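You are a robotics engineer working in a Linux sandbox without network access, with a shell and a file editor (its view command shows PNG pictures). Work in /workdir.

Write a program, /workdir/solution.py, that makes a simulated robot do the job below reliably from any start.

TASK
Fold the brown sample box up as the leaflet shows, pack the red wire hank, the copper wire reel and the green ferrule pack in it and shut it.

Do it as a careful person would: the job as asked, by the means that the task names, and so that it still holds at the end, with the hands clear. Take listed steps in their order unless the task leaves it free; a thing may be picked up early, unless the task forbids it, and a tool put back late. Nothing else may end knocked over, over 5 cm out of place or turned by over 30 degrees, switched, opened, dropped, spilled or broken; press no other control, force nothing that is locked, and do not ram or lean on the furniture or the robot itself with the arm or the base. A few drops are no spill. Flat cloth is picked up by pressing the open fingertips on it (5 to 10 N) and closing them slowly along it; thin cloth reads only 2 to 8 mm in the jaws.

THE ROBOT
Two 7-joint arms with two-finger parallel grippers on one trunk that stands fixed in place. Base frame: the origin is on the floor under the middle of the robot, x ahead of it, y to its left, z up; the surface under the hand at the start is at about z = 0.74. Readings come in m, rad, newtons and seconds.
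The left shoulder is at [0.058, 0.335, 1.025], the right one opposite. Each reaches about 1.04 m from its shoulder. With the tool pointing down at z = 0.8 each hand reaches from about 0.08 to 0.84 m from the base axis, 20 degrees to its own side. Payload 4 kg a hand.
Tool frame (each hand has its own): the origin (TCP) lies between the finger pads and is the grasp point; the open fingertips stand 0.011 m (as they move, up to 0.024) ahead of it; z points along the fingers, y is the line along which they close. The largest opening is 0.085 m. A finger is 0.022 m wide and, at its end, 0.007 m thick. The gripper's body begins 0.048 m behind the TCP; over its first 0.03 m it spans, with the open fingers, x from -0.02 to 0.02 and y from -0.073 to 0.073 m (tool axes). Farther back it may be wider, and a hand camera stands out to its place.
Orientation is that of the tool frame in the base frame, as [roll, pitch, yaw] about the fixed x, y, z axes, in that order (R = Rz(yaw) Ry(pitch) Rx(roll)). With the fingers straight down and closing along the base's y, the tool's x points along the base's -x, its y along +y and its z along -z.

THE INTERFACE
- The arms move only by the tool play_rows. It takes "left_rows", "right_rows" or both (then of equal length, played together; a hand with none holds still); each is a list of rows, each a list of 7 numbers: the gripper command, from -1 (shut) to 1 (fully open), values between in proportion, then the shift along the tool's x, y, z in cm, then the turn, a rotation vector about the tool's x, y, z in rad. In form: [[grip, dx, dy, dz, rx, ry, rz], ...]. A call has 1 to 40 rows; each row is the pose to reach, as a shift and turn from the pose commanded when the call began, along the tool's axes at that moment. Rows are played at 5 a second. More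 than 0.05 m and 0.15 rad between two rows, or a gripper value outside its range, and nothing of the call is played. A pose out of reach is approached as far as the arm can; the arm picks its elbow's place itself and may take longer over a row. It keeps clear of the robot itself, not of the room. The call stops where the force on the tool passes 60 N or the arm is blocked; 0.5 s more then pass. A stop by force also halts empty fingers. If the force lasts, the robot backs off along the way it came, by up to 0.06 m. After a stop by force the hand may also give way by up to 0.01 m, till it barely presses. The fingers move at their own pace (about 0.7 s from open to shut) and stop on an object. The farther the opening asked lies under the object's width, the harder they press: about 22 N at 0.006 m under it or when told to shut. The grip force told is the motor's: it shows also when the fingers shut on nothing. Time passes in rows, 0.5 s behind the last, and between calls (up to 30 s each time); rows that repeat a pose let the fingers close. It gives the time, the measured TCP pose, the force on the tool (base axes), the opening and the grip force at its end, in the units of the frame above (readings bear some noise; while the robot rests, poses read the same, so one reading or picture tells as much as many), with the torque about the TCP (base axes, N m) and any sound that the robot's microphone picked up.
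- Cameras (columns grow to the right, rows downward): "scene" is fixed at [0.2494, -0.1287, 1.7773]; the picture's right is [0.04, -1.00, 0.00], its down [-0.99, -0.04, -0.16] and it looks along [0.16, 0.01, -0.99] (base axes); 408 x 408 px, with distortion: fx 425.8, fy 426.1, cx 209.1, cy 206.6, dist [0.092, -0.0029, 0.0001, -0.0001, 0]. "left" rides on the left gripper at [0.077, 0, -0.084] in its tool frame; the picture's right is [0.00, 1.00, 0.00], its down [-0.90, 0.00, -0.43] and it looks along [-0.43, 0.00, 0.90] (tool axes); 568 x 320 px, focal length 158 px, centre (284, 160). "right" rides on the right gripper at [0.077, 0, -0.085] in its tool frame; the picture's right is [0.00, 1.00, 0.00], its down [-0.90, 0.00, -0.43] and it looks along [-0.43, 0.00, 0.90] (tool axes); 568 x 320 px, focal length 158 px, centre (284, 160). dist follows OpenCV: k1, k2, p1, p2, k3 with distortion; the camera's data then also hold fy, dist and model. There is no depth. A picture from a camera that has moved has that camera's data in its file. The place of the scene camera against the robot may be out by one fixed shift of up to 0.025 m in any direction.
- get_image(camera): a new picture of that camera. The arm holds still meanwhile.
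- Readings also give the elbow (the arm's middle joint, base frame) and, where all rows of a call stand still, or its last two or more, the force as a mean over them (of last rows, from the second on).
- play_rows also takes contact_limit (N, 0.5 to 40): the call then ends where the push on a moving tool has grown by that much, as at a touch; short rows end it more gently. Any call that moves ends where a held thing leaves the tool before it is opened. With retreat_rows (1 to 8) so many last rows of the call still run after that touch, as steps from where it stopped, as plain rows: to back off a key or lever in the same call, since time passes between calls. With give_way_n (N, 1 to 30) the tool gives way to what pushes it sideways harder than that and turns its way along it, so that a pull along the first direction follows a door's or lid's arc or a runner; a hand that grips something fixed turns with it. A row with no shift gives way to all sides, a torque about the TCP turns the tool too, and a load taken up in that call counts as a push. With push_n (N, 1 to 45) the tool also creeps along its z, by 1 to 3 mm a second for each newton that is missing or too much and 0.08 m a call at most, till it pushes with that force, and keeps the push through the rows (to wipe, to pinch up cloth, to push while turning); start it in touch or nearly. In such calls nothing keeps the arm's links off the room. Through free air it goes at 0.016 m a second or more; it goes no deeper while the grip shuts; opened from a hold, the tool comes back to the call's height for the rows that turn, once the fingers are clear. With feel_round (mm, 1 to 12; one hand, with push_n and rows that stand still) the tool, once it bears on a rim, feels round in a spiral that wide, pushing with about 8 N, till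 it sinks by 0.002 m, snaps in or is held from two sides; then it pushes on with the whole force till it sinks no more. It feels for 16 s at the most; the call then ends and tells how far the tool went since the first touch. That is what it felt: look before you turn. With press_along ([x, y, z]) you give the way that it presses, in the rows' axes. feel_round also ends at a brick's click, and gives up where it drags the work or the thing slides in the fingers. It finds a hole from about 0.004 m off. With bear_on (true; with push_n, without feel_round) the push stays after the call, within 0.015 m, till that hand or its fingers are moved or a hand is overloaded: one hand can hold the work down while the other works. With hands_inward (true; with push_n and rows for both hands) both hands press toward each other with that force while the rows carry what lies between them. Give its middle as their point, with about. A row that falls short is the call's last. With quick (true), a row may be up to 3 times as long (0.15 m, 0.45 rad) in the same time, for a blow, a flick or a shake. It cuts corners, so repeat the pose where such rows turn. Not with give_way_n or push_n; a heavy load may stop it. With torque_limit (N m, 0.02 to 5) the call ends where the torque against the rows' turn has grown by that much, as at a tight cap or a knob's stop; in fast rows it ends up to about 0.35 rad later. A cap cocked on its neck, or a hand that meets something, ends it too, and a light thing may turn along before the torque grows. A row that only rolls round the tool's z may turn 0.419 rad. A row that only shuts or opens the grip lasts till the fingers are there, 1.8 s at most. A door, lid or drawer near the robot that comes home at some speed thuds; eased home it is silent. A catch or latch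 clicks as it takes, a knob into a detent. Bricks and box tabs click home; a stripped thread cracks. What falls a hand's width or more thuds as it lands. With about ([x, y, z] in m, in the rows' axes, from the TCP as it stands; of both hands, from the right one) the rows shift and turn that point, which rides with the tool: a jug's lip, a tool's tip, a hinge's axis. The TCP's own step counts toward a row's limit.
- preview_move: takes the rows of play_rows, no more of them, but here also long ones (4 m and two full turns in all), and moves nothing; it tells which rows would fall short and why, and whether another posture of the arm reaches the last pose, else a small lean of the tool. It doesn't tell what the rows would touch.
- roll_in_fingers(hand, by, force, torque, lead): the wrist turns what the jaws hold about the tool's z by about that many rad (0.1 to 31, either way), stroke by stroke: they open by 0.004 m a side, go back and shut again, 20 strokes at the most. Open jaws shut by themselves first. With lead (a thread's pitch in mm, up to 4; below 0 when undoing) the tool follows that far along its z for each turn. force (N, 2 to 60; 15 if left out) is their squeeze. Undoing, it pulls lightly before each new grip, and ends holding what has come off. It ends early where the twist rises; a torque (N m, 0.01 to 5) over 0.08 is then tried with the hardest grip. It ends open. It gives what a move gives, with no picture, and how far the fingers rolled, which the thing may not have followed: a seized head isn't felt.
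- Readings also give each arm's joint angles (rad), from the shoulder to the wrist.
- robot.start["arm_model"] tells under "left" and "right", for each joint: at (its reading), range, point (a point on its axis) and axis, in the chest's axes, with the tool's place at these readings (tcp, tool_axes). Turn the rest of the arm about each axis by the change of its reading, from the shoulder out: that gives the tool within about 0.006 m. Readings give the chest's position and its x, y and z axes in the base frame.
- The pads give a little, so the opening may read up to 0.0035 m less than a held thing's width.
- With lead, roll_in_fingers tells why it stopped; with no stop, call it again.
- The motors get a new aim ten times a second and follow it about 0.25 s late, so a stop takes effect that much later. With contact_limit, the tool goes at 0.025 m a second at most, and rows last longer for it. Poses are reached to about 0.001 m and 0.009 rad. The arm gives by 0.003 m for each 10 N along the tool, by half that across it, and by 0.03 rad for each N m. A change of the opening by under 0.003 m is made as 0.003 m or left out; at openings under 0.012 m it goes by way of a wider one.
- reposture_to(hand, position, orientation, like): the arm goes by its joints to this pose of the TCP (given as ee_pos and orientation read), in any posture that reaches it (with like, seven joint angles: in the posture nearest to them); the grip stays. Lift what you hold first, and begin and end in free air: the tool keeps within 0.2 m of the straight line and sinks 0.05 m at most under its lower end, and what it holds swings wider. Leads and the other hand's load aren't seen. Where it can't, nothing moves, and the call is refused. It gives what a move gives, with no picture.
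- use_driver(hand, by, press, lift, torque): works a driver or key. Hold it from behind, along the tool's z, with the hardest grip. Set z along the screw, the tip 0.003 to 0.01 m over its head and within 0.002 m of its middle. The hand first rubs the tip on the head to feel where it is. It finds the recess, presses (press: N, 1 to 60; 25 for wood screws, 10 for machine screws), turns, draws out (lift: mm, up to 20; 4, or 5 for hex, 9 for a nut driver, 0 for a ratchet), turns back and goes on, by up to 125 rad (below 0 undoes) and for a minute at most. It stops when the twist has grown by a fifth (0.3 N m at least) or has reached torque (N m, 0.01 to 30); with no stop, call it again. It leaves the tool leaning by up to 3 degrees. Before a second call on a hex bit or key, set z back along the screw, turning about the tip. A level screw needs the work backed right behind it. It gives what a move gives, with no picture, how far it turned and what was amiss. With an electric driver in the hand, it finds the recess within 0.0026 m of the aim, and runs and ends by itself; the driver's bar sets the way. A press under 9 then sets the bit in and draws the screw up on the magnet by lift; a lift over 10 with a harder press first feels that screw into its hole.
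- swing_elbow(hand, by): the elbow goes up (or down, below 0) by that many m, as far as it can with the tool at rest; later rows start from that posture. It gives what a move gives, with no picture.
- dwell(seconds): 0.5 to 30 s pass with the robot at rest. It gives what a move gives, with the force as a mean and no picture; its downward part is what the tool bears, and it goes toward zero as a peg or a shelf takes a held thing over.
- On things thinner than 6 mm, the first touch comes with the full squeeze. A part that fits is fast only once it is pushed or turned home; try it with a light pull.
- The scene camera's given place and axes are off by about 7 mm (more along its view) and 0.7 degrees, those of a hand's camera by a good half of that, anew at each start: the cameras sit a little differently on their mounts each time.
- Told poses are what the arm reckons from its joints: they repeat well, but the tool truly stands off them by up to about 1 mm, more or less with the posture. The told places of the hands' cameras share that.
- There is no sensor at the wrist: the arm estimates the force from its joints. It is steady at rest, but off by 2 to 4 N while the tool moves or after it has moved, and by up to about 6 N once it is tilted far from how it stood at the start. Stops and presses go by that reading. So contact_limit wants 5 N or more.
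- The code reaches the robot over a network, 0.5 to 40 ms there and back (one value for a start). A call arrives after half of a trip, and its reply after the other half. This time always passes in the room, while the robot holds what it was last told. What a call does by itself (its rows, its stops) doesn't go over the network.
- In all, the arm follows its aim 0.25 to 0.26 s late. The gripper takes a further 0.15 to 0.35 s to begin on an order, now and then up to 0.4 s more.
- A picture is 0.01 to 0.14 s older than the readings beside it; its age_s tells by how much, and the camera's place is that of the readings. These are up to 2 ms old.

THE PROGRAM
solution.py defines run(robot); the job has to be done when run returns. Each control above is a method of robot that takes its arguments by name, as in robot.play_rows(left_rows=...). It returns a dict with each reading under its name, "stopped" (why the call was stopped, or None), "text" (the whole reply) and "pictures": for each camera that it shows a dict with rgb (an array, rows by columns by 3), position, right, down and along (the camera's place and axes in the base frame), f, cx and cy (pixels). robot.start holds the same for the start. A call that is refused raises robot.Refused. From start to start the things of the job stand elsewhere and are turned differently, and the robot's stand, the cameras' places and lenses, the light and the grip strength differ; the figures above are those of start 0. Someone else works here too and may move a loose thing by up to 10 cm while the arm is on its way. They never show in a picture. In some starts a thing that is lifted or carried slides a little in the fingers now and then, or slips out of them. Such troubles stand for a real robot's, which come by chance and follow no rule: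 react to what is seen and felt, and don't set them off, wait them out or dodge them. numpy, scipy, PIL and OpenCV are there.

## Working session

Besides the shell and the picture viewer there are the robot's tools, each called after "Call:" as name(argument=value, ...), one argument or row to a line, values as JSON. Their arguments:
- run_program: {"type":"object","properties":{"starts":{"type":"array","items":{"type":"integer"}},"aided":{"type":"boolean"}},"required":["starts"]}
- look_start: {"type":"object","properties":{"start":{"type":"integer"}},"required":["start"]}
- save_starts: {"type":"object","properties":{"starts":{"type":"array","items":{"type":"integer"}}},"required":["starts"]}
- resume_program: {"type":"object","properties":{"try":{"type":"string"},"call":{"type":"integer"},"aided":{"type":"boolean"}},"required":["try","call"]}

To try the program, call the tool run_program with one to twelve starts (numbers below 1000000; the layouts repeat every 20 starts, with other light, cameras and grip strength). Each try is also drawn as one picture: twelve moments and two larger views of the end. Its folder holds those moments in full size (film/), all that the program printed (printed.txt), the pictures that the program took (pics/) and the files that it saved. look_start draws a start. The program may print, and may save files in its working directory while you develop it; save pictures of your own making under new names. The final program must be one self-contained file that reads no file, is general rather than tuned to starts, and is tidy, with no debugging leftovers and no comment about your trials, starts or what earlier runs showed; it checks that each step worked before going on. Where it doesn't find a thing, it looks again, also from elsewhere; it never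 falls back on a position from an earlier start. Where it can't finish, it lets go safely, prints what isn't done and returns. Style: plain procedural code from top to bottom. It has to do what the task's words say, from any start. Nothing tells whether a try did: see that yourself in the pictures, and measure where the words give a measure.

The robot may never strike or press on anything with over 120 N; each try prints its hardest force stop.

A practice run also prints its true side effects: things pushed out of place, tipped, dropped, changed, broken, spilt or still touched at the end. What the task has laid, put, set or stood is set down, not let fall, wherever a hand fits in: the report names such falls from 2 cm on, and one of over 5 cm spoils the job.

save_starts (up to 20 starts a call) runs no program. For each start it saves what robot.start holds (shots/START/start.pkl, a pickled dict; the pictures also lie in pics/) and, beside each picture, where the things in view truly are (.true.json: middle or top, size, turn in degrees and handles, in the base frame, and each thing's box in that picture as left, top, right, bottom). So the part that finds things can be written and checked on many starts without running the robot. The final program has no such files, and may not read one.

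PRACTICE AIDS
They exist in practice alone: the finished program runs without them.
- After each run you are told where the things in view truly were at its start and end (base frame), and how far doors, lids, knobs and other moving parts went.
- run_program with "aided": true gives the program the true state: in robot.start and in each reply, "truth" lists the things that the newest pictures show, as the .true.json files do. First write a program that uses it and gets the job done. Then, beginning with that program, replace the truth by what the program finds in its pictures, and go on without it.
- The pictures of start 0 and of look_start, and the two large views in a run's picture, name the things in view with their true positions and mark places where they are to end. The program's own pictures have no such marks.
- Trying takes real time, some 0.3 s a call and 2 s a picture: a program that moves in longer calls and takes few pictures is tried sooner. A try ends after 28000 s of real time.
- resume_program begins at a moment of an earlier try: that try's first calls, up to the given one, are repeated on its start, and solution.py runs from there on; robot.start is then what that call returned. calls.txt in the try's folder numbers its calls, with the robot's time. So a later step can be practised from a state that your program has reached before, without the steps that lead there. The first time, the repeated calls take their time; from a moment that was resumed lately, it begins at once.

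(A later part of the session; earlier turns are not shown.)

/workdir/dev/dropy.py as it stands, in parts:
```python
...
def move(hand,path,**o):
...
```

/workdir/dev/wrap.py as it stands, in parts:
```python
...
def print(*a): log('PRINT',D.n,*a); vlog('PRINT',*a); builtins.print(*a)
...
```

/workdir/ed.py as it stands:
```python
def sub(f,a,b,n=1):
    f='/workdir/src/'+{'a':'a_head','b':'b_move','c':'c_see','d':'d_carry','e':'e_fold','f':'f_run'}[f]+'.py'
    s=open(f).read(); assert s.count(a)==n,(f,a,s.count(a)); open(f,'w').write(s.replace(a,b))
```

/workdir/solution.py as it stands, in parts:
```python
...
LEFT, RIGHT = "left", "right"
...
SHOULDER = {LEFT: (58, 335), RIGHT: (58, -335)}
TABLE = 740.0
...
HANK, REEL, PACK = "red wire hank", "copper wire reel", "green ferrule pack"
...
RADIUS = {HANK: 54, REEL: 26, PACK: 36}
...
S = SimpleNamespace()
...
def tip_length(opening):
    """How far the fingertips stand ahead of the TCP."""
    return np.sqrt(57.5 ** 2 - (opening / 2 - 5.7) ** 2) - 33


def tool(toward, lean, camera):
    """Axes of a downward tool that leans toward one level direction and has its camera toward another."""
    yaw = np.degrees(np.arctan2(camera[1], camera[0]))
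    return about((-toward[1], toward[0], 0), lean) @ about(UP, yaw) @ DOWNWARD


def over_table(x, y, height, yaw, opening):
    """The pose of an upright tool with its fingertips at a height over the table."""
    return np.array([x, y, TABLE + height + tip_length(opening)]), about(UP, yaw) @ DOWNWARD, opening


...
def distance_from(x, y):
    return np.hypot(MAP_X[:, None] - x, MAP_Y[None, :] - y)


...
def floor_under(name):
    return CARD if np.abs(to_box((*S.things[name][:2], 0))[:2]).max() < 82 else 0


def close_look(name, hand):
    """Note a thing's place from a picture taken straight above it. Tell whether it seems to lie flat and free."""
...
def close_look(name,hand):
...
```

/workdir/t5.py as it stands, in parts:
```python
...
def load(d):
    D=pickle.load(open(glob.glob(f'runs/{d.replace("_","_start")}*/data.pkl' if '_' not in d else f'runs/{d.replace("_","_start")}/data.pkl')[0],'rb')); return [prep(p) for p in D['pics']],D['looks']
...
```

```bash
cd /workdir && cat src/e_fold.py src/f_run.py; cat mk
```

```text
# ---------------------------------------------------------------- folding

SPRING_BACK = 65
FLAP_LEAN = 5.5


def flap_finger(hinge, out, camera_toward):
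    """Poses of an open hand whose outer finger is at r outward of a hinge and z above the table."""
    axes = tool(out, FLAP_LEAN, camera_toward)
    finger = np.sign(axes[:2, 1] @ out)
    return lambda r, z: finger_at((*(hinge + np.multiply(out, r)), z), axes, 60, finger)


def over_spot(holder):
    """The pose in which a holder (hand, spot, axes) waits above the spot where it holds the card down."""
    return at((*holder[1], 100), holder[2])


def pry_up(hand, finger, out, length, holder, pushes=(15, 18, 12, 16)):
    """Raise a flat flap by friction on its edge while the other hand holds the card down."""
    other, out = holder[0], np.array([*out, 0.0])
    approach({hand: finger(length + 7, 8)})
    move(hand, finger(length + 7, -5), step=2, touch=6)
    table = tip(hand)[2] - 30 * sin(FLAP_LEAN)
    if table > 2.8:
        raise Trouble("the finger came down on something beside the flap")

    def swung(angle, depth):
        r = length - depth
        return finger(r * cos(angle), low * max(0, 1 - angle / 20) + 2 * min(1, angle / 10) + r * sin(angle))

    for push, low in zip(pushes, table - np.array([2.2, 3.5, 5, 3])):
        press(*holder, 33)
        move(hand, finger(length + 2, low))
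        move_both({other: [shifted(other, out * k) for k in (2, 4, 5)],
                   hand: [finger(length - 7 * k / 3, low) for k in (1, 2, 3, 3)]})
        depth = np.clip(7 * push / max(force(hand) @ out, 6), 7, push)
        move_both({other: [shifted(other, out * 2)] * 2, hand: [finger(length - depth, low)] * 2})
        move(hand, [swung(angle, depth) for angle in (1.5, 3, 5, 7.5, 10, 13, *range(16, 61, 4))])
        caught = np.linalg.norm(tip(hand) - tip_of(S.aim[hand])) > 3
        if caught:
            move(hand, [swung(angle, depth) for angle in (53, 46, 38, 31, 24)])
        move(hand, [finger(length + 7, 22), finger(length + 7, 3)], step=6)
        if caught:
            return
        lift(other, 12)
    raise Trouble("the flap's edge slips off the finger")


def crease(name, hand, hinge, out, length, camera_toward, holder, overbend):
    """Bend a flap far over and hold it there, so that it springs back to the angle wanted."""
    finger, angle = flap_finger(hinge, out, camera_toward), S.box.setdefault(name, 0)
    outside = length * cos(angle) + 7
    move(hand, finger(outside, 90))
    if raised(name):
        press(*holder, 25)
        approach({hand: finger(outside + 3, max(3, length * sin(angle) - 16))})
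    else:
        pry_up(hand, finger, out, length, holder)

    def behind(angle):
        r, drop = (length - 2, 14) if angle < 86 else (length - 15, 0)
        return finger(r * cos(angle) + 1.5 * sin(angle), 1.5 + r * sin(angle) - 1.5 * cos(angle) - drop)

    move(hand, [behind(a) for a in np.linspace(max(30, angle), overbend, 20)])
    S.box[name] = overbend - SPRING_BACK - 10
    wait(8)
    move(hand, [behind(a) for a in np.linspace(overbend, 70, 9)[1:]] + [finger(0.4 * length, 110)])
    lift(holder[0], 6)


def fold_side(s):
    holder = (LEFT, (0, -35), tool(FRONT, 30, FRONT))
    move(LEFT, over_spot(holder))
    crease(("side", s), RIGHT, (s * 81.5, 25), (s, 0), 53.2, BACK, holder, 169 - 2 * s)


def fold_ear(s, e):
    """One hand pinches the side wall upright while the other sweeps its ear inward."""
    hand, other, end = (LEFT, RIGHT, -84.9) if e < 0 else (RIGHT, LEFT, 81.5)

    def finger(inward, beyond, z=20):
        return at((s * (81.5 - inward), end + e * beyond, z), tool((0, e), 0, (0, e)))

    def behind(angle):
        return finger(44 * sin(angle) - 1.5 * cos(angle) - 6.5 * np.clip(4 * cos(angle), -1, 1),
                      44 * cos(angle) + 1.5 * sin(angle) + 11 * np.clip(angle / 25, -1, 1))

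    def pinch(z, opening):
        return at((s * 81.5, -e * (30 + 0.27 * (z - 28)), z), tool((0, -e), 15, (0, -e)), opening)

    move_both({hand: finger(-48, 14, 85), other: pinch(85, 36)})
    approach({hand: finger(-48, 14), other: pinch(28, 36)})
    move(other, [pinch(28, 0)] * 4)
    if not 1.5 < width(other) < 6 or np.linalg.norm(tip(other) - tip_of(S.aim[other])) > 6:
        raise Trouble("the side wall is not between the fingers")
    move(hand, [behind(angle) for angle in np.linspace(-50, 152, 20)[1:]])
    S.box["ear", s, e] = 92
    wait(8)
    move(hand, [behind(angle) for angle in np.linspace(152, 75, 8)[1:]])
    move(other, [pinch(28, 36)] * 3)
    move_both({hand: shifted(hand, 80 * UP), other: pinch(100, 36)})


def front_finger(v, z, lean=0):
    """The left hand, shut, with the edge of its fingertips that faces the lid at (0, v, z)."""
    axes = tool(FRONT, lean, FRONT)
    return at((0, v, z) + 11 * axes[:, 0], axes)


def behind_front(r, angle, lean):
    return front_finger(-88.2 - r * cos(angle), 1.5 + r * sin(angle), lean)


def inner_finger(v, z, lean=6):
    """The left hand, shut, with the edge of its fingertips that faces the front wall at (0, v, z)."""
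    axes = tool(BACK, lean, FRONT)
    return at((0, v, z) - 11 * axes[:, 0], axes)


def on_inner_wall(angle):
    """The left fingertips on the inner wall, when it is bent by an angle from the upright front wall."""
    v = -88.2 + 6.7 * sin(angle / 2) + 41 * sin(angle) + 1.5 * sin(angle - 90)
    z = 54.7 + 6.7 * cos(angle / 2) + 41 * cos(angle) + 1.5 * cos(angle - 90)
    return inner_finger(v, z, np.interp(angle, (105, 160), (0, 6)))


def raise_front_wall(holder):
    """Get a finger under the inner wall and crease the front wall with it."""
    if sum(S.box.get(hinge, 0) for hinge in ("front", "top", "inner")) < 15:
        finger = flap_finger((0, -145), FRONT, FAR)
        move_both({RIGHT: over_spot(holder), LEFT: finger(61.3, 90)})
        pry_up(LEFT, finger, FRONT, 54.3, holder, (12, 16, 12, 18))
        move(LEFT, finger(125, 70))
    else:
        move_both({RIGHT: over_spot(holder), LEFT: front_finger(-210, 130, 20)})
        press(*holder, 33)
    move(LEFT, [front_finger(-210, 70, 20)] * 2)
    approach({LEFT: front_finger(-210, 10, 20)})
    S.box.update(front=49, top=3, inner=21)
    swing = ((102, 4.5, 20), (98, 11, 24), (94, 20, 28), (88, 34, 28), (88, 50, 20), (88, 70, 8), (89, 90, 0), (90, 104, 0))
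    move(LEFT, [behind_front(*place) for place in swing], step=12)
    wait(5)
    move(LEFT, [behind_front(92, 80, 5), behind_front(100, 50, 20), front_finger(-195, 40, 25)])


def roll_inner_wall():
    """Stand the front wall up against the ears and smooth the inner wall over them, down into the box."""
    approach({LEFT: [front_finger(-195, 40, 25), front_finger(-185, 14, 25)]})
    swing = ((60, 15, 25), (44, 30, 25), (42, 55, 20), (42, 75, 12), (42, 88, 6))
    move(LEFT, [behind_front(*place) for place in swing], step=12)
    move(LEFT, [front_finger(-89.7, 60, 2), front_finger(-89, 70)], step=8)
    corner = [(-88.2 + 17 * sin(angle), 55 + 17 * cos(angle)) for angle in (20, 40, 60, 80)]
    unloaded = force(LEFT)[2]
    move(LEFT, [front_finger(*place) for place in corner + [(-70, 55)] * 2], step=3)
    for _ in range(3):
        missing = 14 - (force(LEFT)[2] - unloaded)
        if missing > 2:
            move(LEFT, [shifted(LEFT, -0.5 * missing * UP)] * 2, step=3)
    move(LEFT, [front_finger(-68, 57), front_finger(-55, 57), front_finger(-35, 55), on_inner_wall(115)], step=6)


def push_inner_wall():
    """Push the inner wall's foot to the front wall, while the right hand takes up the push."""
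    move(LEFT, [on_inner_wall(angle) for angle in (120, 130, 140, 150, 158)], step=10)
    move(LEFT, [inner_finger(-64, 10), inner_finger(-65, 8)], step=4)
    move(RIGHT, [shifted(RIGHT, -3 * UP)] * 2)
    unloaded, braced = force(LEFT)[1], 0
    for _ in range(10):
        brace = np.clip((max(force(LEFT)[1] - unloaded, 0) + 5) / 1.7 - braced, 0, 4)
        braced += brace
        move_both({LEFT: [shifted(LEFT, (0, -2.5 * k, 0.5 * k)) for k in (1, 2, 2)],
                   RIGHT: [shifted(RIGHT, (0, brace * k / 2, 0)) for k in (1, 2, 2)]})
        push, spread = force(LEFT)[1] - unloaded, tip(RIGHT)[1] - tip(LEFT)[1]
        if push > 28 or spread > (110.7 if push > 18 else 115):
            break
    end, axes = tip(LEFT), tool(BACK, 6, FRONT)
    move_both({LEFT: at(end + (0, 2, -3), axes), RIGHT: shifted(RIGHT, (0, -braced, 0))}, step=2)
    move(LEFT, [at(end + away, axes) for away in ((0, 15, 0), (0, 20, 20), (0, 20, 65))], step=15)


def seat_tabs():
    """Press on the wall's top, so that the tabs go home in the floor's slots."""
    axes = tool(FRONT, 0, FRONT)
    move(LEFT, at((0, -87, 75), axes), step=15)
    press(LEFT, (0, -87), axes, 25, height=57)
    wait(2)
    lift(LEFT, 60)


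def pinch_front_wall():
    """Take a creased front wall that is not locked between the fingers, and squeeze the inner wall home."""
    def around(angle, r, opening, lean):
        axes = tool(FRONT, lean, FAR)
        place = (0, -88.2 - r * cos(angle) - 1.5 * sin(angle), 1.5 + r * sin(angle) - 1.5 * cos(angle))
        return finger_at(place, axes, opening, -np.sign(axes[1, 1]))

    position, axes, opening = around(S.box["front"] - 12, 38, 64, 42)
    move(LEFT, (position - 110 * axes[:, 2], axes, opening))
    approach({LEFT: (position, axes, opening)})
    fold = ((40, 60, 30), (40, 45, 15), (38, 45, 0), (25, 42, 0), (22, 30, 0), (14, 22, 0), (12, 22, 0))
    move(LEFT, [around(89, *place) for place in fold], step=5)
    position, axes, _ = around(90, 11, 11, 0)
    move(LEFT, [(position, axes, 0)] * 10)
    move(LEFT, [(position + z * UP, axes, 22) for z in (0, 0, 0, 80)], step=15)


def fold_front():
    holder = (RIGHT, (0, 42), tool(BACK, 20, BACK))
    standing, bend = S.box.get("front", 0), S.box.get("top", 0) + S.box.get("inner", 0)
    if standing < 82:
        S.clicks = 0
    if standing < 30:
        raise_front_wall(holder)
    else:
        move_both({RIGHT: over_spot(holder), LEFT: front_finger(-195, 130, 25)})
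        press(*holder, 33)
    if standing > 82 or (standing > 30 and bend > 60):
        pinch_front_wall()
    else:
        roll_inner_wall()
        push_inner_wall()
    S.box.update(front=90, top=88, inner=91)
    seat_tabs()
    lift(RIGHT, 120)


def on_lid(back, lid, r):
    """The point of the lid's middle line that is r from its hinge."""
    return np.array([0, 84.9 + 52.9 * cos(back) + r * cos(back + lid), 1.5 + 52.9 * sin(back) + r * sin(back + lid)])


def fold_back():
    """Get a finger under the flap and stand the back wall up by the lid."""
    def finger_edge(place, lean):
        axes = tool(BACK, lean, BACK)
        return at(place + 11 * axes[:, 0], axes)

    def under_flap(back, away=0):
        place = on_lid(back, 0, 163.3) + 30 * np.array([0, cos(back + 32), sin(back + 32)]) + (0, away, 0)
        return finger_edge(place, np.interp(back, (0, 15, 45, 90), (28, 38, 30, 0)))

    if not raised("flap"):
        holder, finger = (LEFT, (0, 175), tool(FRONT, 18, FRONT)), flap_finger((0, 301.1), BACK, FAR)
        move_both({LEFT: over_spot(holder), RIGHT: finger(52, 90)})
        pry_up(RIGHT, finger, BACK, 45, holder)
        move_both({LEFT: shifted(LEFT, 90 * UP), RIGHT: finger(115, 70)})
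    holder = (LEFT, (0, 0), tool(FRONT, 28, FRONT))
    move_both({LEFT: over_spot(holder), RIGHT: finger_edge((0, 365, 80), 20)})
    press(*holder, 25)
    approach({RIGHT: finger_edge((0, 358, 10), 20)})
    S.box.update(back=36, lid=0, flap=22)
    move(RIGHT, [finger_edge((0, 337, 10), 20)] + [under_flap(back) for back in range(0, 93, 4)], step=12)
    wait(7)
    move(RIGHT, [under_flap(back) for back in range(84, 29, -6)] + [under_flap(30, 60)])
    lift(LEFT, 120)


def lid_arc(holder):
    """The holder's poses from above the sprung lid down to its spot, with the lid laid on the table."""
    hand, (_, v), axes = holder
    upright, poses = tool(FRONT, 0, axes[:2, 0]), []
    for share in np.linspace(0, 1, 9):
        angle = (S.box["back"] + 15) * (1 - share)
        place = on_lid(angle, 0, v - 137.8) + 9 * np.array([0, -sin(angle), cos(angle)])
        poses.append(between(hand, at(place, upright), at(place, axes), share))
    return poses


def crease_on_lid(name, hand, hinge, out, camera_toward, holder, overbend):
    """Crease a wing or the flap with the lid laid on the table. That tips the box's body up, so set it down again."""
    other, arc = holder[0], lid_arc(holder)
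    aside = at((hinge[0], 70 if hand == LEFT else 350, 220), tool(FRONT, 0, camera_toward), 60)
    move_both({other: (arc[0][0] + 80 * UP, *arc[0][1:]), hand: aside})
    move(other, arc, step=15)
    if attempt(crease, name, hand, hinge, out, 45, camera_toward, holder, overbend):
        move(hand, aside)
        move(other, arc[::-1], step=15)
    rise(220)
    axes = tool(FRONT, 0, FRONT)
    move_both({LEFT: at((0, 30, 220), axes), RIGHT: at((0, 330, 220), tool(BACK, 0, BACK))})
    move(LEFT, [at((0, 84.9 - 85 * cos(angle), 7 + 85 * sin(angle)), axes) for angle in range(50, -1, -10)], step=20)
    wait(1)


def fold_wing(s):
    if s > 0 and S.box["x"] < 460:
        crease_on_lid(("wing", s), LEFT, (77, 213), (1, 0), FRONT, (RIGHT, (0, 276), tool(BACK, 30, BACK)), 167)
    else:
        crease_on_lid(("wing", s), RIGHT, (s * 77, 250), (s, 0), BACK, (LEFT, (0, 170), tool(FRONT, 20, FRONT)), 167)


def fold_flap():
    crease_on_lid("flap", RIGHT, (0, 301.1), BACK, FAR, (LEFT, (0, 175), tool(FRONT, 18, FRONT)), 117)


# ---------------------------------------------------------------- packing and shutting

def pack_next():
    """Put the next thing in its berth."""
    for name in unsettled_first():
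        if needs_settling(name) or not (packed(name) and in_berth(name)):
            carry(name, *from_box((*BERTH[name], 0))[:2], yaw=S.box["yaw"])
            return


def look_inside():
    """Look into the box from straight above. A thing that is missed there is to be picked up again."""
    picture, = pictures_from({LEFT: at((60, -10, 150), tool(FAR, 0, FAR), OPEN)})
    seen = {name: find_thing(name, picture, near=(S.box["x"], S.box["y"])) for name in SIZE}
    S.things.update({name: place for name, place in seen.items() if place})
    for name in SIZE:
        if packed(name) and not seen[name]:
            S.unsettled = S.unsettled or name
            raise Trouble(f"the {name} is not to be seen lying in the box")


def all_packed():
    return attempt(look_inside) and all(packed(name) and not needs_settling(name) for name in SIZE)


def packed(name):
    """Whether a thing lies in the box, clear of where the lid's wings and flap come down."""
    if name not in S.things:
        return False
    x, y, yaw = S.things[name]
    u, v, _ = to_box((x, y, 0))
    half, turn = np.array(SIZE[name][:2]) / 2, 0 if name == REEL else yaw - S.box["yaw"]
    along_u, along_v = np.abs([[cos(turn), sin(turn)], [sin(turn), cos(turn)]]) @ half
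    return abs(u) + along_u < 71 and v - along_v > -60 and v + along_v < 78


def in_berth(name):
    """Whether a thing lies so that it leaves room for the next ones."""
    x, y, yaw = S.things[name]
    askew = name == HANK and abs(wrap(yaw - S.box["yaw"], 0, 180)) > 9
    return np.hypot(*(to_box((x, y, 0))[:2] - BERTH[name])) < 8 and not askew


def behind_lid(back, lid):
    """The right hand's leading finger on the outside of the lid; the hand opens as the lid goes over."""
    stages = (0, 10, 20, 30, 40, 50)
    r = np.interp(lid, stages, (148, 140, 130, 115, 95, 76))
    lean = np.interp(lid, stages, (45, 42, 40, 40, 40, 40))
    opening = np.interp(lid, stages, (0, 30, 60, OPEN, OPEN, OPEN))
    axes, slope = tool(BACK, lean, FAR), back + lid
    off = 1.5 + 6.5 * max(0, sin(180 - slope - lean))
    place = on_lid(back, lid, r) + off * np.array([0, sin(slope), -cos(slope)])
    return finger_at(place, axes, opening, -np.sign(axes[1, 1]))


def astride(ajar, away=0.0):
    """The right hand with one finger behind the back wall and the other on the lid, which is ajar by an angle."""
    place = np.array([0, 88.5, 44])
    below_lid = 1.5 - (place - on_lid(90, 0, 0)) @ (0, sin(ajar), cos(ajar))
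    axes = tool(BACK, ajar + np.degrees(np.arcsin(below_lid / OPEN)), FAR)
    return finger_at(place + (0, away, 0), axes, OPEN, np.sign(axes[1, 1]))


def lid_ajar():
    return 180 - S.box["back"] - S.box["lid"]


def swing_lid_over():
    """Push the lid up and over from behind, while the left hand holds the box by its front wall.

    A lid whose hinge is still stiff is pushed near its far end, which creases that hinge. One whose
    hinge is soft would fold before the back wall stands, so both fingers come in low.
    """
    holder = tool(FRONT, 40, FRONT)
    if S.box["lid"] < 12:
        low = np.clip(S.box["back"] - 8, 8, 22)
        path = [behind_lid(back, 0) for back in np.linspace(low, 90, 8)]
        path += [behind_lid(90, lid) for lid in (10, 20, 30, 30, 40, 50)]
        start = (path[0][0] + box_axes() @ (0, 112 * cos(low), 112 * sin(low)), *path[0][1:])
    else:
        start, path = astride(38, 240), [astride(38, 40)]
    move_both({LEFT: at((0, -77, 130), holder), RIGHT: (start[0] + 150 * UP, *start[1:])})
    move(RIGHT, start)
    press(LEFT, (0, -76.6), holder, 15, height=57)
    move(RIGHT, path, step=20)
    move(RIGHT, [astride(36, 4.5), astride(38)], step=6)
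    move(LEFT, [at(tip(LEFT) + 3 * UP, holder), front_finger(-104, 72, 36)], step=15)


def shut_lid():
    """Bring the lid down, tuck its flap in behind the front wall, and press it home."""
    if lid_ajar() > 50:
        swing_lid_over()
    else:
        above = astride(38, 16)
        move_both({LEFT: front_finger(-125, 130, 33), RIGHT: (above[0] + 90 * UP, *above[1:])})
        approach({LEFT: front_finger(-125, 72, 33), RIGHT: [above, astride(38)]})
    approach({LEFT: front_finger(-104, 44, 33)})
    S.box.update(back=88, lid=92, flap=88)
    move(LEFT, front_finger(-90, 44, 33), step=15)
    move(RIGHT, [astride(ajar) for ajar in (33, 28, 24, 21)], step=6)
    move(LEFT, [front_finger(-108, 50, 28), front_finger(-110, 72, 15)], step=15)
    move(LEFT, [front_finger(v, z, 15) for v, z in ((-95, 70), (-85, 66), (-74, 65))], step=5)
    unloaded = force(RIGHT)[2]
    move(RIGHT, [astride(ajar) for ajar in (16, 12, 9, 7)], step=3)
    move(LEFT, [front_finger(-85, 66, 15), front_finger(-110, 80, 15)], step=6)
    for ajar in (3, 0):
        move(RIGHT, astride(ajar), step=3)
        if force(RIGHT)[2] - unloaded > 12:
            raise Trouble("the lid does not go down freely")
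    axes = tool(FRONT, 0, FRONT)
    move(LEFT, [front_finger(-105, 100, 15), at((0, -79, 100), axes)])
    press(LEFT, (0, -79), axes, 12, height=56)
    wait(5)
    lift(RIGHT, 130)
    lift(LEFT, 100)
    wait(3)


# ---------------------------------------------------------------- the job

def achieve(goal, action, hinges, done, most=TRIES):
    """Act and look, until the box shows that the goal is reached."""
    tries = 0
    for _ in range(most + 12):
        try:
            if not prepare():
                tries += 1
                action()
        except Trouble as trouble:
            print(f"Trying again: {trouble}")
            back_off()
        if not any(attempt(look_at_box, hinges if tries else ()) for _ in range(2)):
            break
        if tries and done():
            return
        if tries == most:
            break
    raise Unfinished(goal)


def stands(hinge, least, most):
    return least <= S.box.get(hinge, 0) <= most


def get_bearings():
    if not any(attempt(take_posture) and attempt(survey) for _ in range(TRIES)):
        raise Unfinished("finding the blank")
    for name in SIZE:
        if name not in S.things:
            attempt(seek_thing, name)
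    choose_workplace()


def fold_sides():
    for s in (1, -1):
        hinges = [{("side", s): range(0, 130, 5)}] + [{("ear", s, e): range(-50, 11, 10)} for e in (1, -1)]
        achieve("raising the side walls", lambda: fold_side(s), hinges, lambda: stands(("side", s), 80, 105))


def fold_ears():
    for e, s in itertools.product((1, -1), repeat=2):
        hinges = [{("ear", s, e): range(-50, 100, 10)}]
        achieve("turning the ears in", lambda: fold_ear(s, e), hinges, lambda: stands(("ear", s, e), 70, 120))


def fold_front_wall():
    hinges = [{"front": range(0, 91, 10), "top": (3, 30, 55, 86), "inner": (0, 20, 40, 65, 93)}]
    achieve("locking the front wall", fold_front, hinges, lambda: stands("front", 82, 98) and S.clicks >= 2)


def fold_back_wall():
    hinges = [{"back": range(0, 70, 5), "lid": (0, 20), "flap": range(0, 61, 20)}]
    achieve("raising the back wall", fold_back, hinges, lambda: stands("back", 27, 95))


def fold_lid():
    for s in (1, -1):
        achieve("creasing the lid's wings", lambda: fold_wing(s), [{("wing", s): range(0, 130, 5)}],
                lambda: stands(("wing", s), 86, 125))
    achieve("creasing the lid's flap", fold_flap, [{"flap": range(0, 120, 5)}], lambda: stands("flap", 50, 110))


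def pack_things():
    achieve("packing the three things", pack_next, [], all_packed, most=16)


def shut_box():
    hinges = [{"back": range(30, 91, 10), "lid": range(0, 101, 10), "flap": (60, 88)}]
    achieve("shutting the lid", shut_lid, hinges, lambda: stands("back", 80, 98) and abs(lid_ajar()) < 6)


def run(robot):
    S.robot, S.reply = robot, robot.start
    S.clicks, S.unsettled, S.fumbles = 0, None, 0
    S.box = {"x": 0.0, "y": 0.0, "yaw": 0.0}
    S.aim = {hand: (*measured(hand)[:2], OPEN) for hand in HANDS}
    try:
        get_bearings()
        fold_sides()
        fold_ears()
        fold_front_wall()
        fold_back_wall()
        fold_lid()
        pack_things()
        shut_box()
        print("The box is folded, packed and shut.")
    except Unfinished as goal:
        print(f"Not done: {goal}, and the steps after it.")
        attempt(rise, 200)
#!/usr/bin/env python3
# mk [final] [stop=stage] [from=run:stage] [x=extra]
import sys,glob,pickle,zlib,base64
a=dict((x.split('=')+[1])[:2] for x in sys.argv[1:])
s=''.join(open(f).read() for f in sorted(glob.glob('/workdir/src/*.py')))
if 'final' not in a:
    R=None
    if 'from' in a:
        r,st=a['from'].split(':'); d=glob.glob('/workdir/runs/'+(r.replace('_','_start') if '_' in r else r+'*'))[0]
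        n,S=pickle.load(open(f'{d}/state_{st}.pkl','rb')); R=(st,base64.b64encode(zlib.compress(pickle.dumps(S))).decode(),n); print('resume',d,'call',n)
    s+=f"\nRESUME={R!r}\nSTOP={a.get('stop')!r}\n"+open('/workdir/dev/wrap.py').read()
    if 'x' in a: s+=open(f"/workdir/dev/{a['x']}.py").read()
open('/workdir/solution.py','w').write(s); compile(s,'solution.py','exec')
```

```bash
cd /workdir && ./lg 059_76 220 | head -60; cat dev/wrap.py | head -120
```

```text
/workdir/runs/059_start76
===== get_bearings call 0 t 0.0
survey(11s) n=15 q=[0.9, 0.97] box [ 519.6 -212.4 145.6] err [ 0.4 -0.1 -0.1] 
===== fold_sides call 15 t None
 close cop left [476.3 6. 0. ] (array([0.3, 1. ]), 67)
 carried cop (412, 216) (array([ 0., -1., 10.]), -67.0)
look(1s) n=30 q=[0.95, 0.95] box [ 519.7 -212.1 145.5] err [ 0.5 0.3 -0.2] 
 close gre left [675.6 30. 133.3] (array([0.6, 1. ]), 0)
PRINT 36 Trying again: the green ferrule pack is not in the fingers
look(1s) n=44 q=[0.96, 0.95] box [ 518.7 -211.3 145.6] err [-0.5 1. -0.1] greerr[-67. -51.]
 close gre left [745.2 82.4 141.7] (array([2.2, 1.4]), 0)
 TEXT 50 touch_top:851 left hand out of reach, approached as far as the arm can: row 15 (row 15: joint 4 at its end (1 is at the shou
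PRINT 50 Trying again: the left hand cannot reach
 TEXT 52 back_off:379 left hand out of reach, approached as far as the arm can: row 3 (row 3: joint 4 at its end (1 is at the should
look(1s) n=57 q=[0.93, 0.94] box [ 519.7 -211.8 145.6] err [ 0.5 0.5 -0.1] 
 close gre left [744.2 82.5 141.3] (array([1.2, 1.5]), -1)
 TEXT 61 touch_top:851 left hand out of reach, approached as far as the arm can: row 15 (row 15: joint 4 at its end (1 is at the shou
PRINT 61 Trying again: the left hand cannot reach
 TEXT 63 back_off:379 left hand out of reach, approached as far as the arm can: row 3 (row 3: joint 4 at its end (1 is at the should
look(1s) n=68 q=[0.93, 0.95] box [ 519.4 -211. 145.7] err [ 0.2 1.3 -0. ] 
 close gre left [744.8 81.9 141.3] (array([1.8, 0.9]), -1)
 TEXT 72 touch_top:851 left hand out of reach, approached as far as the arm can: row 16 (row 16: joint 4 at its end (1 is at the shou
PRINT 72 Trying again: the left hand cannot reach
 TEXT 74 back_off:379 left hand out of reach, approached as far as the arm can: row 3 (row 3: joint 4 at its end (1 is at the should
look(1s) n=79 q=[0.96, 0.96] box [ 519.4 -211.9 145.7] err [ 0.2 0.4 -0.1] 
 close gre left [744.2 81.4 141.3] (array([1.2, 0.4]), -1)
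 TEXT 83 touch_top:851 left hand out of reach, approached as far as the arm can: row 16 (row 16: joint 4 at its end (1 is at the shou
PRINT 83 Trying again: the left hand cannot reach
 TEXT 85 back_off:379 left hand out of reach, approached as far as the arm can: row 3 (row 3: joint 4 at its end (1 is at the should
look(1s) n=90 q=[0.95, 0.94] box [ 519.7 -210.9 145.6] err [ 0.5 1.4 -0.1] 
 close gre left [744.7 83.3 141.7] (array([1.7, 2.3]), 0)
 TEXT 94 touch_top:851 left hand out of reach, approached as far as the arm can: row 16 (row 16: joint 4 at its end (1 is at the shou
PRINT 94 Trying again: the left hand cannot reach
 TEXT 96 back_off:379 left hand out of reach, approached as far as the arm can: row 3 (row 3: joint 4 at its end (1 is at the should
look(1s) n=101 q=[0.89, 0.9] box [ 519.6 -211. 145.7] err [ 0.4 1.3 -0.1] 
 close gre left [744.2 81.5 141.3] (array([1.2, 0.5]), -1)
 TEXT 105 touch_top:851 left hand out of reach, approached as far as the arm can: row 15 (row 15: joint 4 at its end (1 is at the shou
PRINT 105 Trying again: the left hand cannot reach
 TEXT 107 back_off:379 left hand out of reach, approached as far as the arm can: row 3 (row 3: joint 4 at its end (1 is at the should
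look(1s) n=112 q=[0.95, 0.95] box [ 519.1 -212.1 145.5] err [-0.2 0.3 -0.2] 
 close gre left [745. 82.9 141.7] (array([2. , 1.9]), 0)
 TEXT 116 touch_top:851 left hand out of reach, approached as far as the arm can: row 16 (row 16: joint 4 at its end (1 is at the shou
PRINT 116 Trying again: the left hand cannot reach
 TEXT 118 back_off:379 left hand out of reach, approached as far as the arm can: row 3 (row 3: joint 4 at its end (1 is at the should
look(1s) n=123 q=[0.93, 0.93] box [ 519. -211.1 145.7] err [-0.2 1.3 -0. ] 
look(1s) n=134 q=[0.98, 0.97] box [536.8 -88.4 172. ] err [-0.4 0.3 -0.3] 
look(1s) n=145 q=[0.99, 0.98] box [533.9 -70. 177.9] err [-0.9 0.3 -0.3] 
look(1s) n=169 q=[0.96, 0.96] box [534.8 -68.6 179.2] err [-0.4 0.3 -0.1] s+=91/90 e+-=-25/-25 e++=-23/-25
look(2s) n=193 q=[0.9, 0.92] box [535. -69.4 178.5] err [ 0. 0.4 -0.2] s-=90/90 e--=-26/-27 e-+=-26/-27
===== fold_ears call 193 t None
look(1s) n=205 q=[0.85, 0.86] box [534.8 -69.7 178.5] err [ 0. 0. -0.1] e++=91/93
look(1s) n=217 q=[0.9, 0.93] box [534.6 -69.5 178.4] err [-0. 0.4 -0.1] e-+=84/94
look(2s) n=229 q=[0.86, 0.9] box [535.6 -69.5 178.3] err [-0. 0.5 0. ] e+-=91/94
look(1s) n=241 q=[0.85, 0.86] box [536.3 -70.6 178.2] err [-0. -0.4 -0.1] e--=91/92
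===== fold_front_wall call 241 t None
 TEXT 285 press:340 heard: click, click
look(2s) n=296 q=[0.94, 0.95] box [536.8 -65.6 178.1] err [ 0.2 -0.5 -0.2] front=92/90 top=97/89 inner=91/91 e+-=91/90
===== fold_back_wall call 296 t None
look(2s) n=329 q=[0.99, 0.99] box [535.4 -63.6 178.1] err [ 0.1 0.6 -0.2] back=34/36 flap=26/25
===== fold_lid call 329 t None
# ======== dev wrapper
import pickle, time, builtins
np.set_printoptions(suppress=True, linewidth=200, precision=1)
D = SimpleNamespace(T={}, pics=[], n=0, looks=[], hard=0)
NAMES = {'front wall':'front','wall top':'top','inner wall':'inner','back wall':'back','lid':'lid','lid flap':'flap',
  'right side':('side',1),'left side':('side',-1),'right lid wing':('wing',1),'left lid wing':('wing',-1),
  'right front ear':('ear',1,-1),'left front ear':('ear',-1,-1),'right back ear':('ear',1,1),'left back ear':('ear',-1,1)}
def nm(k): return k if isinstance(k,str) else k[0][0]+''.join('+' if x>0 else '-' for x in k[1:])
def log(*a):
    with open('log.txt','a') as f: f.write(' '.join(str(x) for x in a)+'\n')
def vlog(*a):
    with open('verbose.txt','a') as f: f.write(' '.join(str(x) for x in a)+'\n')
def print(*a): log('PRINT',D.n,*a); vlog('PRINT',*a); builtins.print(*a)
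PIV={'back wall':(0,84.9),'front wall':(0,-88.2),'left side':(-81.5,-1.7),'right side':(81.5,-1.7)}
def truepose(T):
    A=[];B=[]
    if 'inside' in T: A.append((0,0)); B.append(T['inside']['top'][:2])
    if 'brown sample box' in T: A.append((0,-1.7)); B.append(T['brown sample box']['centre'][:2])
    for k,p in PIV.items():
        if k in T: A.append(p); B.append(T[k]['pivot'][:2])
    if len(A)<4: return None
    A=np.array(A,float);B=np.array(B)*1000; a0,b0=A.mean(0),B.mean(0); H=(A-a0).T@(B-b0)
    a=np.degrees(np.arctan2(H[0,1]-H[1,0],H[0,0]+H[1,1])); return np.r_[b0-about(UP,a)[:2,:2]@a0,a]
_call=call
def call(control,**kw):
    _call(control,**kw); D.n+=1; r=S.reply
    T={t['name'].replace('brown sample box ',''):t for t in r.get('truth') or []}; D.T.update(T); D.now=T
    ex=[l[:110] for l in r['text'].split('\n') if l.strip() and not l.startswith(('clock','left_','right_','chest','right joints','left joints','stops so far'))]
    import sys
    f=sys._getframe(1); st=[]
    while f and len(st)<2:
        if f.f_code.co_name not in('approach','move','move_both','call','go','w','<lambda>','wait'): st.append(f'{f.f_code.co_name}:{f.f_lineno}')
        f=f.f_back
    hs=[h for h in HANDS if h+'_rows' in kw]
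    vlog(D.n,r.get('clock'),'<'.join(st),*[f'{h[0]} {tip(h)} F{force(h)} w{width(h):.1f}' for h in hs],
         ' '.join(f"{nm(NAMES[k])}={t['now']:.0f}" for k,t in T.items() if k in NAMES and 'now' in t and abs(t['now']-getattr(D,'last',{}).get(k,0))>1.5),*ex)
    D.last={**getattr(D,'last',{}),**{k:t['now'] for k,t in T.items() if 'now' in t and abs(t['now']-getattr(D,'last',{}).get(k,0))>1.5}}
    for l in ex:
        if 'as was asked' not in l and control!='get_image': log('   TEXT',D.n,st[0],l)
_take=take_picture
def take_picture(hand):
    p=_take(hand); D.pics.append({k:v for k,v in p.items() if k not in('contrast','warmth','card')}); D.pics[-1]['truth']=D.now; D.pics[-1]['n']=D.n; return p
_fit=fit_box
def fit_box(*a,**k):
    q=_fit(*a,**k); D.q.append(round(float(q),2)); return q
def report(tag):
    t=truepose(D.T); s=f"{tag} n={D.n} q={D.q} box {np.array([S.box[k] for k in ('x','y','yaw')])}"
    if t is not None:
        s+=f" err {np.array([S.box['x']-t[0],S.box['y']-t[1],wrap(S.box['yaw']-t[2])])} "
    tr={NAMES[k]:v['now'] for k,v in D.T.items() if k in NAMES and 'now' in v}
    old=getattr(D,'shown',{})
    for k in PANELS:
        e,t=S.box.get(k,0),tr.get(k,np.nan)
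        if abs(e-old.get(k,(0,0))[0])>2.5 or abs(t-old.get(k,(0,0))[1])>2.5: s+=f' {nm(k)}={e:.0f}/{t:.0f}'; old[k]=(e,t)
    D.shown=old
    for k,p in S.things.items():
        if k in D.T:
            e=np.array(p[:2])-np.array(D.T[k]['centre'][:2])*1000
            if np.hypot(*e)>5: s+=f' {k[:3]}err{e.round()}'
    log(s+(' missing '+str([k[:3] for k in SIZE if k not in S.things]) if len(S.things)<3 else ''))
def wrapped(f,tag):
    def w(*a,**k):
        D.q=[]; before=dict(S.box); n0=len(D.pics); t0=time.process_time()
        try: return f(*a,**k)
        finally:
            D.looks.append(dict(tag=tag,before=before,after=dict(S.box),args=a,pics=(n0,len(D.pics)),T=dict(D.T),mount=S.mount,bias=S.edge_bias,room=getattr(S,'room',None)))
            report(f'{tag}({time.process_time()-t0:.0f}s)')
    return w
look_at_box=wrapped(look_at_box,'look'); survey=wrapped(survey,'survey')
_close=close_look
def close_look(name,hand):
    fl=_close(name,hand); p=S.things[name]; t=D.T.get(name)
    log('  close' if fl else 'TEXT upset',name[:3],hand,np.array(p),t and (np.array(p[:2])-np.array(t['centre'][:2])*1000,round(wrap(p[2]-t['yaw'],0,180)))); return fl
_carry=carry
def carry(name,x,y,yaw=None):
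    _carry(name,x,y,yaw); t=D.T.get(name)
    S.fumbles or log('  carried',name[:3],(round(x),round(y)),t and (np.array(t['centre'])*1000-(x,y,740),t['yaw']))
_drag=drag
def drag(name,hand,end):
    x,y=end
    p=to_box((*S.things[name][:2],0)); _drag(name,hand,end); t=D.T.get(name)
    log('TEXT dragged',name[:3],p[:2],'to',to_box((x,y,0))[:2],t and (to_box(np.array(t['centre'])*1000),t['yaw']))
def stage(f):
    def w(*a):
        if RESUME and not getattr(D,'go',0):
            if f.__name__!=RESUME[0]: return
            D.go=1; import base64,zlib; S.__dict__.update(pickle.loads(zlib.decompress(base64.b64decode(RESUME[1])))); D.n=RESUME[2]
        if STOP==f.__name__: raise Unfinished('dev stop')
        log('=====',f.__name__,'call',D.n,'t',S.reply.get('clock')); vlog('=====',f.__name__)
        pickle.dump((D.n,{k:v for k,v in S.__dict__.items() if k not in('robot','reply')}),open(f'state_{f.__name__}.pkl','wb'))
        return f(*a)
    return w
for k in ('get_bearings','fold_sides','fold_ears','fold_front_wall','fold_lid','fold_back_wall','pack_things','shut_box'): globals()[k]=stage(globals()[k])
_run=run
def run(robot):
    try:
        if 'clock' not in robot.start: robot.start=robot.dwell(seconds=0.5)
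        _run(robot)
    finally:
        pickle.dump(dict(pics=D.pics,looks=D.looks),open('data.pkl','wb'))
        log('END',D.n,S.reply.get('clock'),{nm(NAMES[k]):t['now'] for k,t in D.T.items() if k in NAMES and 'now' in t})
        for k in SIZE:
            if k in D.T: log('   ',k[:3],to_box(np.array(D.T[k]['centre'])*1000))
```

```bash
cd /workdir && python3 - <<'E'
import json,glob,numpy as np
for s in range(20):
    T={}
    for f in glob.glob(f'shots/{s}/pics/*.true.json')+glob.glob(f'shots/{s}/*.true.json'):
        d=json.load(open(f)); d=d if isinstance(d,list) else d.get('things',d)
        for t in d: T[t['name']]=t
    out=f'{s:2d} '
    for k in ('brown sample box','red wire hank','copper wire reel','green ferrule pack'):
        if k in T:
            p=np.array(T[k]['centre'][:2])*1000
            out+=f"{k[:3]} ({p[0]:4.0f},{p[1]:5.0f}) L{np.hypot(*(p-(58,335))):4.0f} R{np.hypot(*(p-(58,-335))):4.0f} | "
    print(out)
E
./vb 059_76 44 52 | cut -c1-400
```

```text
 0 bro ( 432, -197) L 650 R 399 | red ( 586,   92) L 581 R 679 | cop ( 373,   48) L 426 R 496 | gre ( 354,  144) L 352 R 563 | 
 1 bro ( 432, -232) L 679 R 388 | red ( 536,  187) L 500 R 708 | cop ( 385,   72) L 420 R 522 | gre ( 582,   18) L 612 R 632 | 
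 2 bro ( 397, -123) L 570 R 400 | red ( 341,  248) L 296 R 648 | cop ( 562,  245) L 512 R 768 | gre ( 432,  335) L 374 R 767 | 
 3 bro ( 509, -190) L 692 R 474 | red ( 525,  155) L 500 R 677 | cop ( 319, -114) L 519 R 342 | gre ( 376,  202) L 345 R 624 | 
 4 bro ( 450, -236) L 693 R 404 | red ( 601,   62) L 608 R 673 | cop ( 476,   65) L 498 R 579 | gre ( 355,  107) L 374 R 533 | 
 5 bro ( 535, -186) L 706 R 500 | red ( 616,  131) L 594 R 727 | cop ( 328,  193) L 305 R 593 | gre ( 366,  -49) L 492 R 420 | 
 6 bro ( 389, -130) L 571 R 389 | red ( 436,  182) L 408 R 640 | cop ( 633,    8) L 661 R 670 | gre ( 314,  123) L 332 R 525 | 
 7 bro ( 479,  -18) L 549 R 527 | red ( 740,  173) L 701 R 850 | cop ( 456,  356) L 399 R 797 | gre ( 437,  241) L 390 R 690 | 
 8 bro ( 485, -161) L 654 R 461 | red ( 555,   80) L 559 R 647 | cop ( 572,  196) L 532 R 739 | gre ( 439,  112) L 441 R 587 | 
 9 bro ( 425, -169) L 623 R 403 | red ( 664,   32) L 678 R 708 | cop ( 510,   98) L 510 R 626 | gre ( 389,  187) L 363 R 618 | 
10 bro ( 491, -127) L 633 R 480 | red ( 448,  239) L 402 R 694 | cop ( 295,  158) L 296 R 547 | gre ( 304,   43) L 382 R 451 | 
11 bro ( 389, -127) L 568 R 391 | red ( 449,  201) L 413 R 663 | cop ( 380,  170) L 362 R 599 | gre ( 297,  209) L 270 R 594 | 
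12 bro ( 476, -235) L 707 R 430 | red ( 700,  108) L 681 R 780 | cop ( 603,  -29) L 655 R 625 | gre ( 488,  129) L 477 R 633 | 
13 bro ( 379, -164) L 593 R 364 | red ( 638,  117) L 620 R 735 | cop ( 512,   56) L 533 R 599 | gre ( 472,  150) L 453 R 638 | 
14 bro ( 335, -176) L 581 R 319 | red ( 447,  138) L 436 R 612 | cop ( 295,  139) L 308 R 530 | gre ( 566,  162) L 537 R 711 | 
15 bro ( 534, -135) L 669 R 516 | red ( 573,  141) L 550 R 701 | cop ( 464,  143) L 449 R 627 | gre ( 355,   48) L 413 R 485 | 
16 bro ( 520, -211) L 715 R 478 | red ( 605,  284) L 549 R 826 | cop ( 476,    5) L 533 R 539 | gre ( 675,   29) L 689 R 716 | 
17 bro ( 464, -113) L 605 R 463 | red ( 452,  247) L 404 R 703 | cop ( 623,  251) L 571 R 814 | gre ( 530,  116) L 520 R 653 | 
18 bro ( 480, -250) L 721 R 430 | red ( 476,  140) L 461 R 633 | cop ( 639,  137) L 614 R 749 | gre ( 403,   19) L 468 R 494 | 
19 bro ( 445,  -31) L 533 R 492 | red ( 537,  301) L 480 R 796 | cop ( 572,  396) L 518 R 894 | gre ( 390,  302) L 334 R 718 | 
45 make_way_for:756 r [-19.6 238.9 290.1] F[0.9 -1. 0.9] w85.3 
50 touch_top:851 l [-10.6 -370.4 112.3] F[2. -1.4 2.5] w4.3 left hand out of reach, approached as far as the arm can: row 15 (row 15: joint 4 at its end (1 is at the shou
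51 back_off:373 l [-10.6 -370.4 112.5] F[2.1 -1.3 2.5] w0.0 
52 back_off:379 l [-8.7 -370.5 129.4] F[0.2 -0.8 0.3] w0.0 left hand out of reach, approached as far as the arm can: row 3 (row 3: joint 4 at its end (1 is at the should
```

```bash
cd /workdir && cp -r src src_059 && python3 - <<'E'
from ed import sub
sub('a','TABLE = 740.0\n','REACH = 705.0\nTABLE = 740.0\n')
sub('d','''def hand_for(*places):
    """The hand that reaches all these places most easily; the left one where it can."""
    def strain(hand):
        distances = [np.hypot(*np.subtract(place[:2], SHOULDER[hand])) for place in places]
        return max(270 - min(distances), max(distances) - 740, 0)
''','''def from_shoulder(hand, place):
    return np.hypot(*np.subtract(place[:2], SHOULDER[hand]))


def hand_for(*places):
    """The hand that reaches all these places most easily; the left one where it can."""
    def strain(hand):
        distances = [from_shoulder(hand, place) for place in places]
        return max(270 - min(distances), max(distances) - REACH - 35, 0)
''')
sub('d','''    """The nearest place, in a straight way from a thing, where the fingers fit round it best."""''',
'''    """The nearest place in reach, in a straight way from a thing, where the fingers fit round it best."""''')
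sub('d','range(10, 91, 10), range(0, 360, 15)','range(10, 151, 10), range(0, 360, 15)')
sub('d','''        if passable and distance_from(*way[-1])[~S.room].min() > RADIUS[name]:
''','''        in_reach = from_shoulder(hand, way[-1]) < REACH - 20
        if passable and in_reach and distance_from(*way[-1])[~S.room].min() > RADIUS[name]:
''')
sub('d','''np.minimum(reach - 300, 690 - reach))''','''np.minimum(reach - 300, REACH - 15 - reach))''')
sub('d','''    """Set the shut fingertips on a thing, and tell the height of its top."""
    place, yaw = np.add(S.things[name][:2], off_middle), 90 if hand == LEFT else -90
    move(hand, [over_table(*place, height, yaw, 0) for height in (115, 95)])
    if not move(hand, over_table(*place, 10, yaw, 0), step=5, touch=7):
''','''    """Set the shut fingertips on a thing, slanted if it lies far off, and tell the height of its top."""
    place = np.add(S.things[name][:2], off_middle)
    far = from_shoulder(hand, place)
    axes = tool((SHOULDER[hand] - place) / far, 25 * (far > REACH), (0, SHOULDER[hand][1]))
    high, near, low = [((*place, TABLE + z) - tip_length(0) * axes[:, 2], axes, 0) for z in (115, 95, 10)]
    move(hand, [high, near])
    if not move(hand, low, step=5, touch=7):
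''')
sub('d''' ,''' or S.fumbles % 2 == 0 or (name == REEL and top > 48 and S.fumbles == 1):''',''' or S.fumbles % 2 == 0:''')
sub('d','''    A thing that is upset, or leaves no room for the fingers, is only laid flat or drawn free.
''','''    A thing that is upset, lies too far off or leaves no room for the fingers is only laid flat or drawn free.
''')
sub('d','''    flat, floor = close_look(name, hand), floor_under(name)
    S.fumbles += 1
    if name == S.unsettled or not flat:
''','''    flat, floor = close_look(name, hand), floor_under(name)
    in_reach = from_shoulder(hand, S.things[name]) < REACH
    S.fumbles += 1
    if in_reach and (name == S.unsettled or not flat):
''')
sub('d','''    if room < 0:
''','''    if room < 0 or not in_reach:
''')
E
cat dev/dropy.py; ls dev; ./mk; grep -n "hand_for" solution.py
```

```text
_move=move; D.todrop=set(); D.rng=None
def print(*a): log('PRINT',D.n,*a); vlog('PRINT',*a)
def tru(name):
    t=D.T[name]; return f"{name[:3]} {to_box(np.array(t['centre'])*1000).round()} yaw {wrap(t['yaw']-S.box['yaw'],0,180):.0f} tilt {t['tilt']}"
def move(hand,path,**o):
    import sys
    f=sys._getframe(1)
    if f.f_code.co_name=='move_holding' and len(path)>10 and f.f_locals['name'] in D.todrop:
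        name=f.f_locals['name']; D.todrop.discard(name); rng=D.rng
        fine=subdivide({hand:path},6)[hand]
        if rng.random()<0.15:
            other=rng.choice([k for k in SIZE if k!=name]); q=np.array(S.things[other][:2])+rng.normal(0,12,2); p=S.aim[hand]
            h=72 if np.abs(to_box((*q,0))[:2]).max()<150 else 34; z=p[0][2]-tip_of(p)[2]+3-2
            _move(hand,[(np.r_[p[0][:2],z+75],p[1],0),(np.r_[q,z+75],p[1],0),(np.r_[q,z+h],p[1],0)],step=25); how='on '+other[:3]
        else:
            lim=rng.uniform(45,100); k=next((i for i,p in enumerate(fine) if np.abs(to_box(p[0])[:2]).max()<lim),len(fine)-1)
            _move(hand,fine[k%3:k+1:3],step=25); how=f'lim {lim:.0f}'
        p=S.aim[hand]; _move(hand,[(p[0],p[1],75)]*4); _move(hand,[(p[0],p[1],0)]*4); D.dropped=(name,how)
        raise Trouble('dev drop')
    return _move(hand,path,**o)
_li=look_inside
def look_inside():
    try: _li()
    finally:
        if getattr(D,'dropped',0): log('DROP',D.n,D.dropped[1],tru(D.dropped[0])); D.dropped=None
_pack=pack_things
def pack_things():
    D.rng=rng=np.random.default_rng(int(abs(S.box['x'])*1000)); homes={k:S.things[k][:2] for k in SIZE}
    for i in range(3):
        D.todrop=set(SIZE); achieve('packing',pack_next,[],all_packed,most=24); D.todrop=set(); log('CYCLE done',D.n,*map(tru,SIZE))
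        if i==2: break
        for name,u in zip(SIZE,rng.permutation([-100,0,90])):
            for k in range(4):
                attempt(carry,name,*from_box((u+rng.normal(0,5),-200,0))[:2],S.box['yaw']+90)
                if not packed(name) and not S.unsettled and to_box((*S.things[name][:2],0))[1]<-150: break
        attempt(look_at_box)

_lay=lay_flat
def lay_flat(name,hand,top):
    log('lay',f'top {top:.0f} f{S.fumbles}'); _lay(name,hand,top); log('laid',tru(name))
drop.py
dropx.py
dropx1.py
dropy.py
e1.py
e10.py
e11.py
e12.py
e13.py
e14.py
e2.py
e20.py
e3.py
e4.py
e5.py
e6.py
e7.py
e8.py
e9.py
hold.py
kin.py
lib.py
like.py
short.py
short1.py
slow.py
sprung.py
sprung1.py
steps.py
vis.py
wrap.py
743:def hand_for(*places):
944:    hand = hand_for(S.things[name], (x, y))
```

```bash
cd /workdir && python3 - <<'E'
from ed import sub
sub('d','max(distances) - REACH - 35, 0)','max(distances) - REACH, 0)')
import pickle,glob,numpy as np
MAP_X, MAP_Y = np.arange(100, 950, 4.), np.arange(-800, 700, 4.)
for d in sorted(glob.glob('runs/059_*')+glob.glob('runs/058_*')):
    n,S=pickle.load(open(d+'/state_fold_sides.pkl','rb')); r=S['room']
    print(d,[ (MAP_X[r[:,np.searchsorted(MAP_Y,y)]].min(initial=999),MAP_X[r[:,np.searchsorted(MAP_Y,y)]].max(initial=0)) for y in (0,150,300)], MAP_Y[r[100]].min(),MAP_Y[r[100]].max(),S['workplace']['x'])
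E
```

```text
runs/058_start62 [(np.float64(260.0), np.float64(668.0)), (np.float64(260.0), np.float64(668.0)), (np.float64(264.0), np.float64(804.0))] -796.0 512.0 432.0
runs/058_start63 [(np.float64(264.0), np.float64(948.0)), (np.float64(264.0), np.float64(948.0)), (np.float64(268.0), np.float64(932.0))] -800.0 444.0 432.0
runs/058_start64 [(np.float64(256.0), np.float64(692.0)), (np.float64(260.0), np.float64(860.0)), (np.float64(264.0), np.float64(908.0))] -800.0 404.0 432.0
runs/058_start65 [(np.float64(260.0), np.float64(712.0)), (np.float64(264.0), np.float64(800.0)), (np.float64(268.0), np.float64(896.0))] -800.0 448.0 432.0
runs/058_start66 [(np.float64(204.0), np.float64(924.0)), (np.float64(208.0), np.float64(928.0)), (np.float64(216.0), np.float64(928.0))] -800.0 448.0 392.0
runs/058_start67 [(np.float64(364.0), np.float64(820.0)), (np.float64(364.0), np.float64(948.0)), (np.float64(364.0), np.float64(948.0))] -760.0 548.0 532.0
runs/058_start68 [(np.float64(204.0), np.float64(628.0)), (np.float64(204.0), np.float64(704.0)), (np.float64(212.0), np.float64(856.0))] -800.0 452.0 428.0
runs/058_start69 [(np.float64(264.0), np.float64(948.0)), (np.float64(264.0), np.float64(948.0)), (np.float64(268.0), np.float64(948.0))] -800.0 400.0 432.0
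runs/058_start70 [(np.float64(204.0), np.float64(660.0)), (np.float64(204.0), np.float64(928.0)), (np.float64(212.0), np.float64(916.0))] -800.0 400.0 428.0
runs/058_start71 [(np.float64(264.0), np.float64(664.0)), (np.float64(264.0), np.float64(948.0)), (np.float64(268.0), np.float64(948.0))] -800.0 448.0 424.0
runs/059_start72 [(np.float64(316.0), np.float64(708.0)), (np.float64(316.0), np.float64(924.0)), (np.float64(320.0), np.float64(920.0))] -800.0 348.0 484.0
runs/059_start73 [(np.float64(264.0), np.float64(884.0)), (np.float64(264.0), np.float64(948.0)), (np.float64(268.0), np.float64(940.0))] -800.0 400.0 432.0
runs/059_start74 [(np.float64(204.0), np.float64(788.0)), (np.float64(200.0), np.float64(924.0)), (np.float64(212.0), np.float64(908.0))] -800.0 396.0 420.0
runs/059_start75 [(np.float64(260.0), np.float64(732.0)), (np.float64(260.0), np.float64(900.0)), (np.float64(264.0), np.float64(900.0))] -800.0 484.0 432.0
runs/059_start76 [(np.float64(364.0), np.float64(856.0)), (np.float64(364.0), np.float64(904.0)), (np.float64(368.0), np.float64(948.0))] -800.0 444.0 532.0
runs/059_start77 [(np.float64(312.0), np.float64(948.0)), (np.float64(312.0), np.float64(948.0)), (np.float64(316.0), np.float64(948.0))] -800.0 512.0 472.0
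runs/059_start78 [(np.float64(316.0), np.float64(948.0)), (np.float64(316.0), np.float64(948.0)), (np.float64(320.0), np.float64(944.0))] -800.0 392.0 484.0
runs/059_start79 [(np.float64(260.0), np.float64(700.0)), (np.float64(264.0), np.float64(948.0)), (np.float64(264.0), np.float64(948.0))] -756.0 552.0 432.0
```

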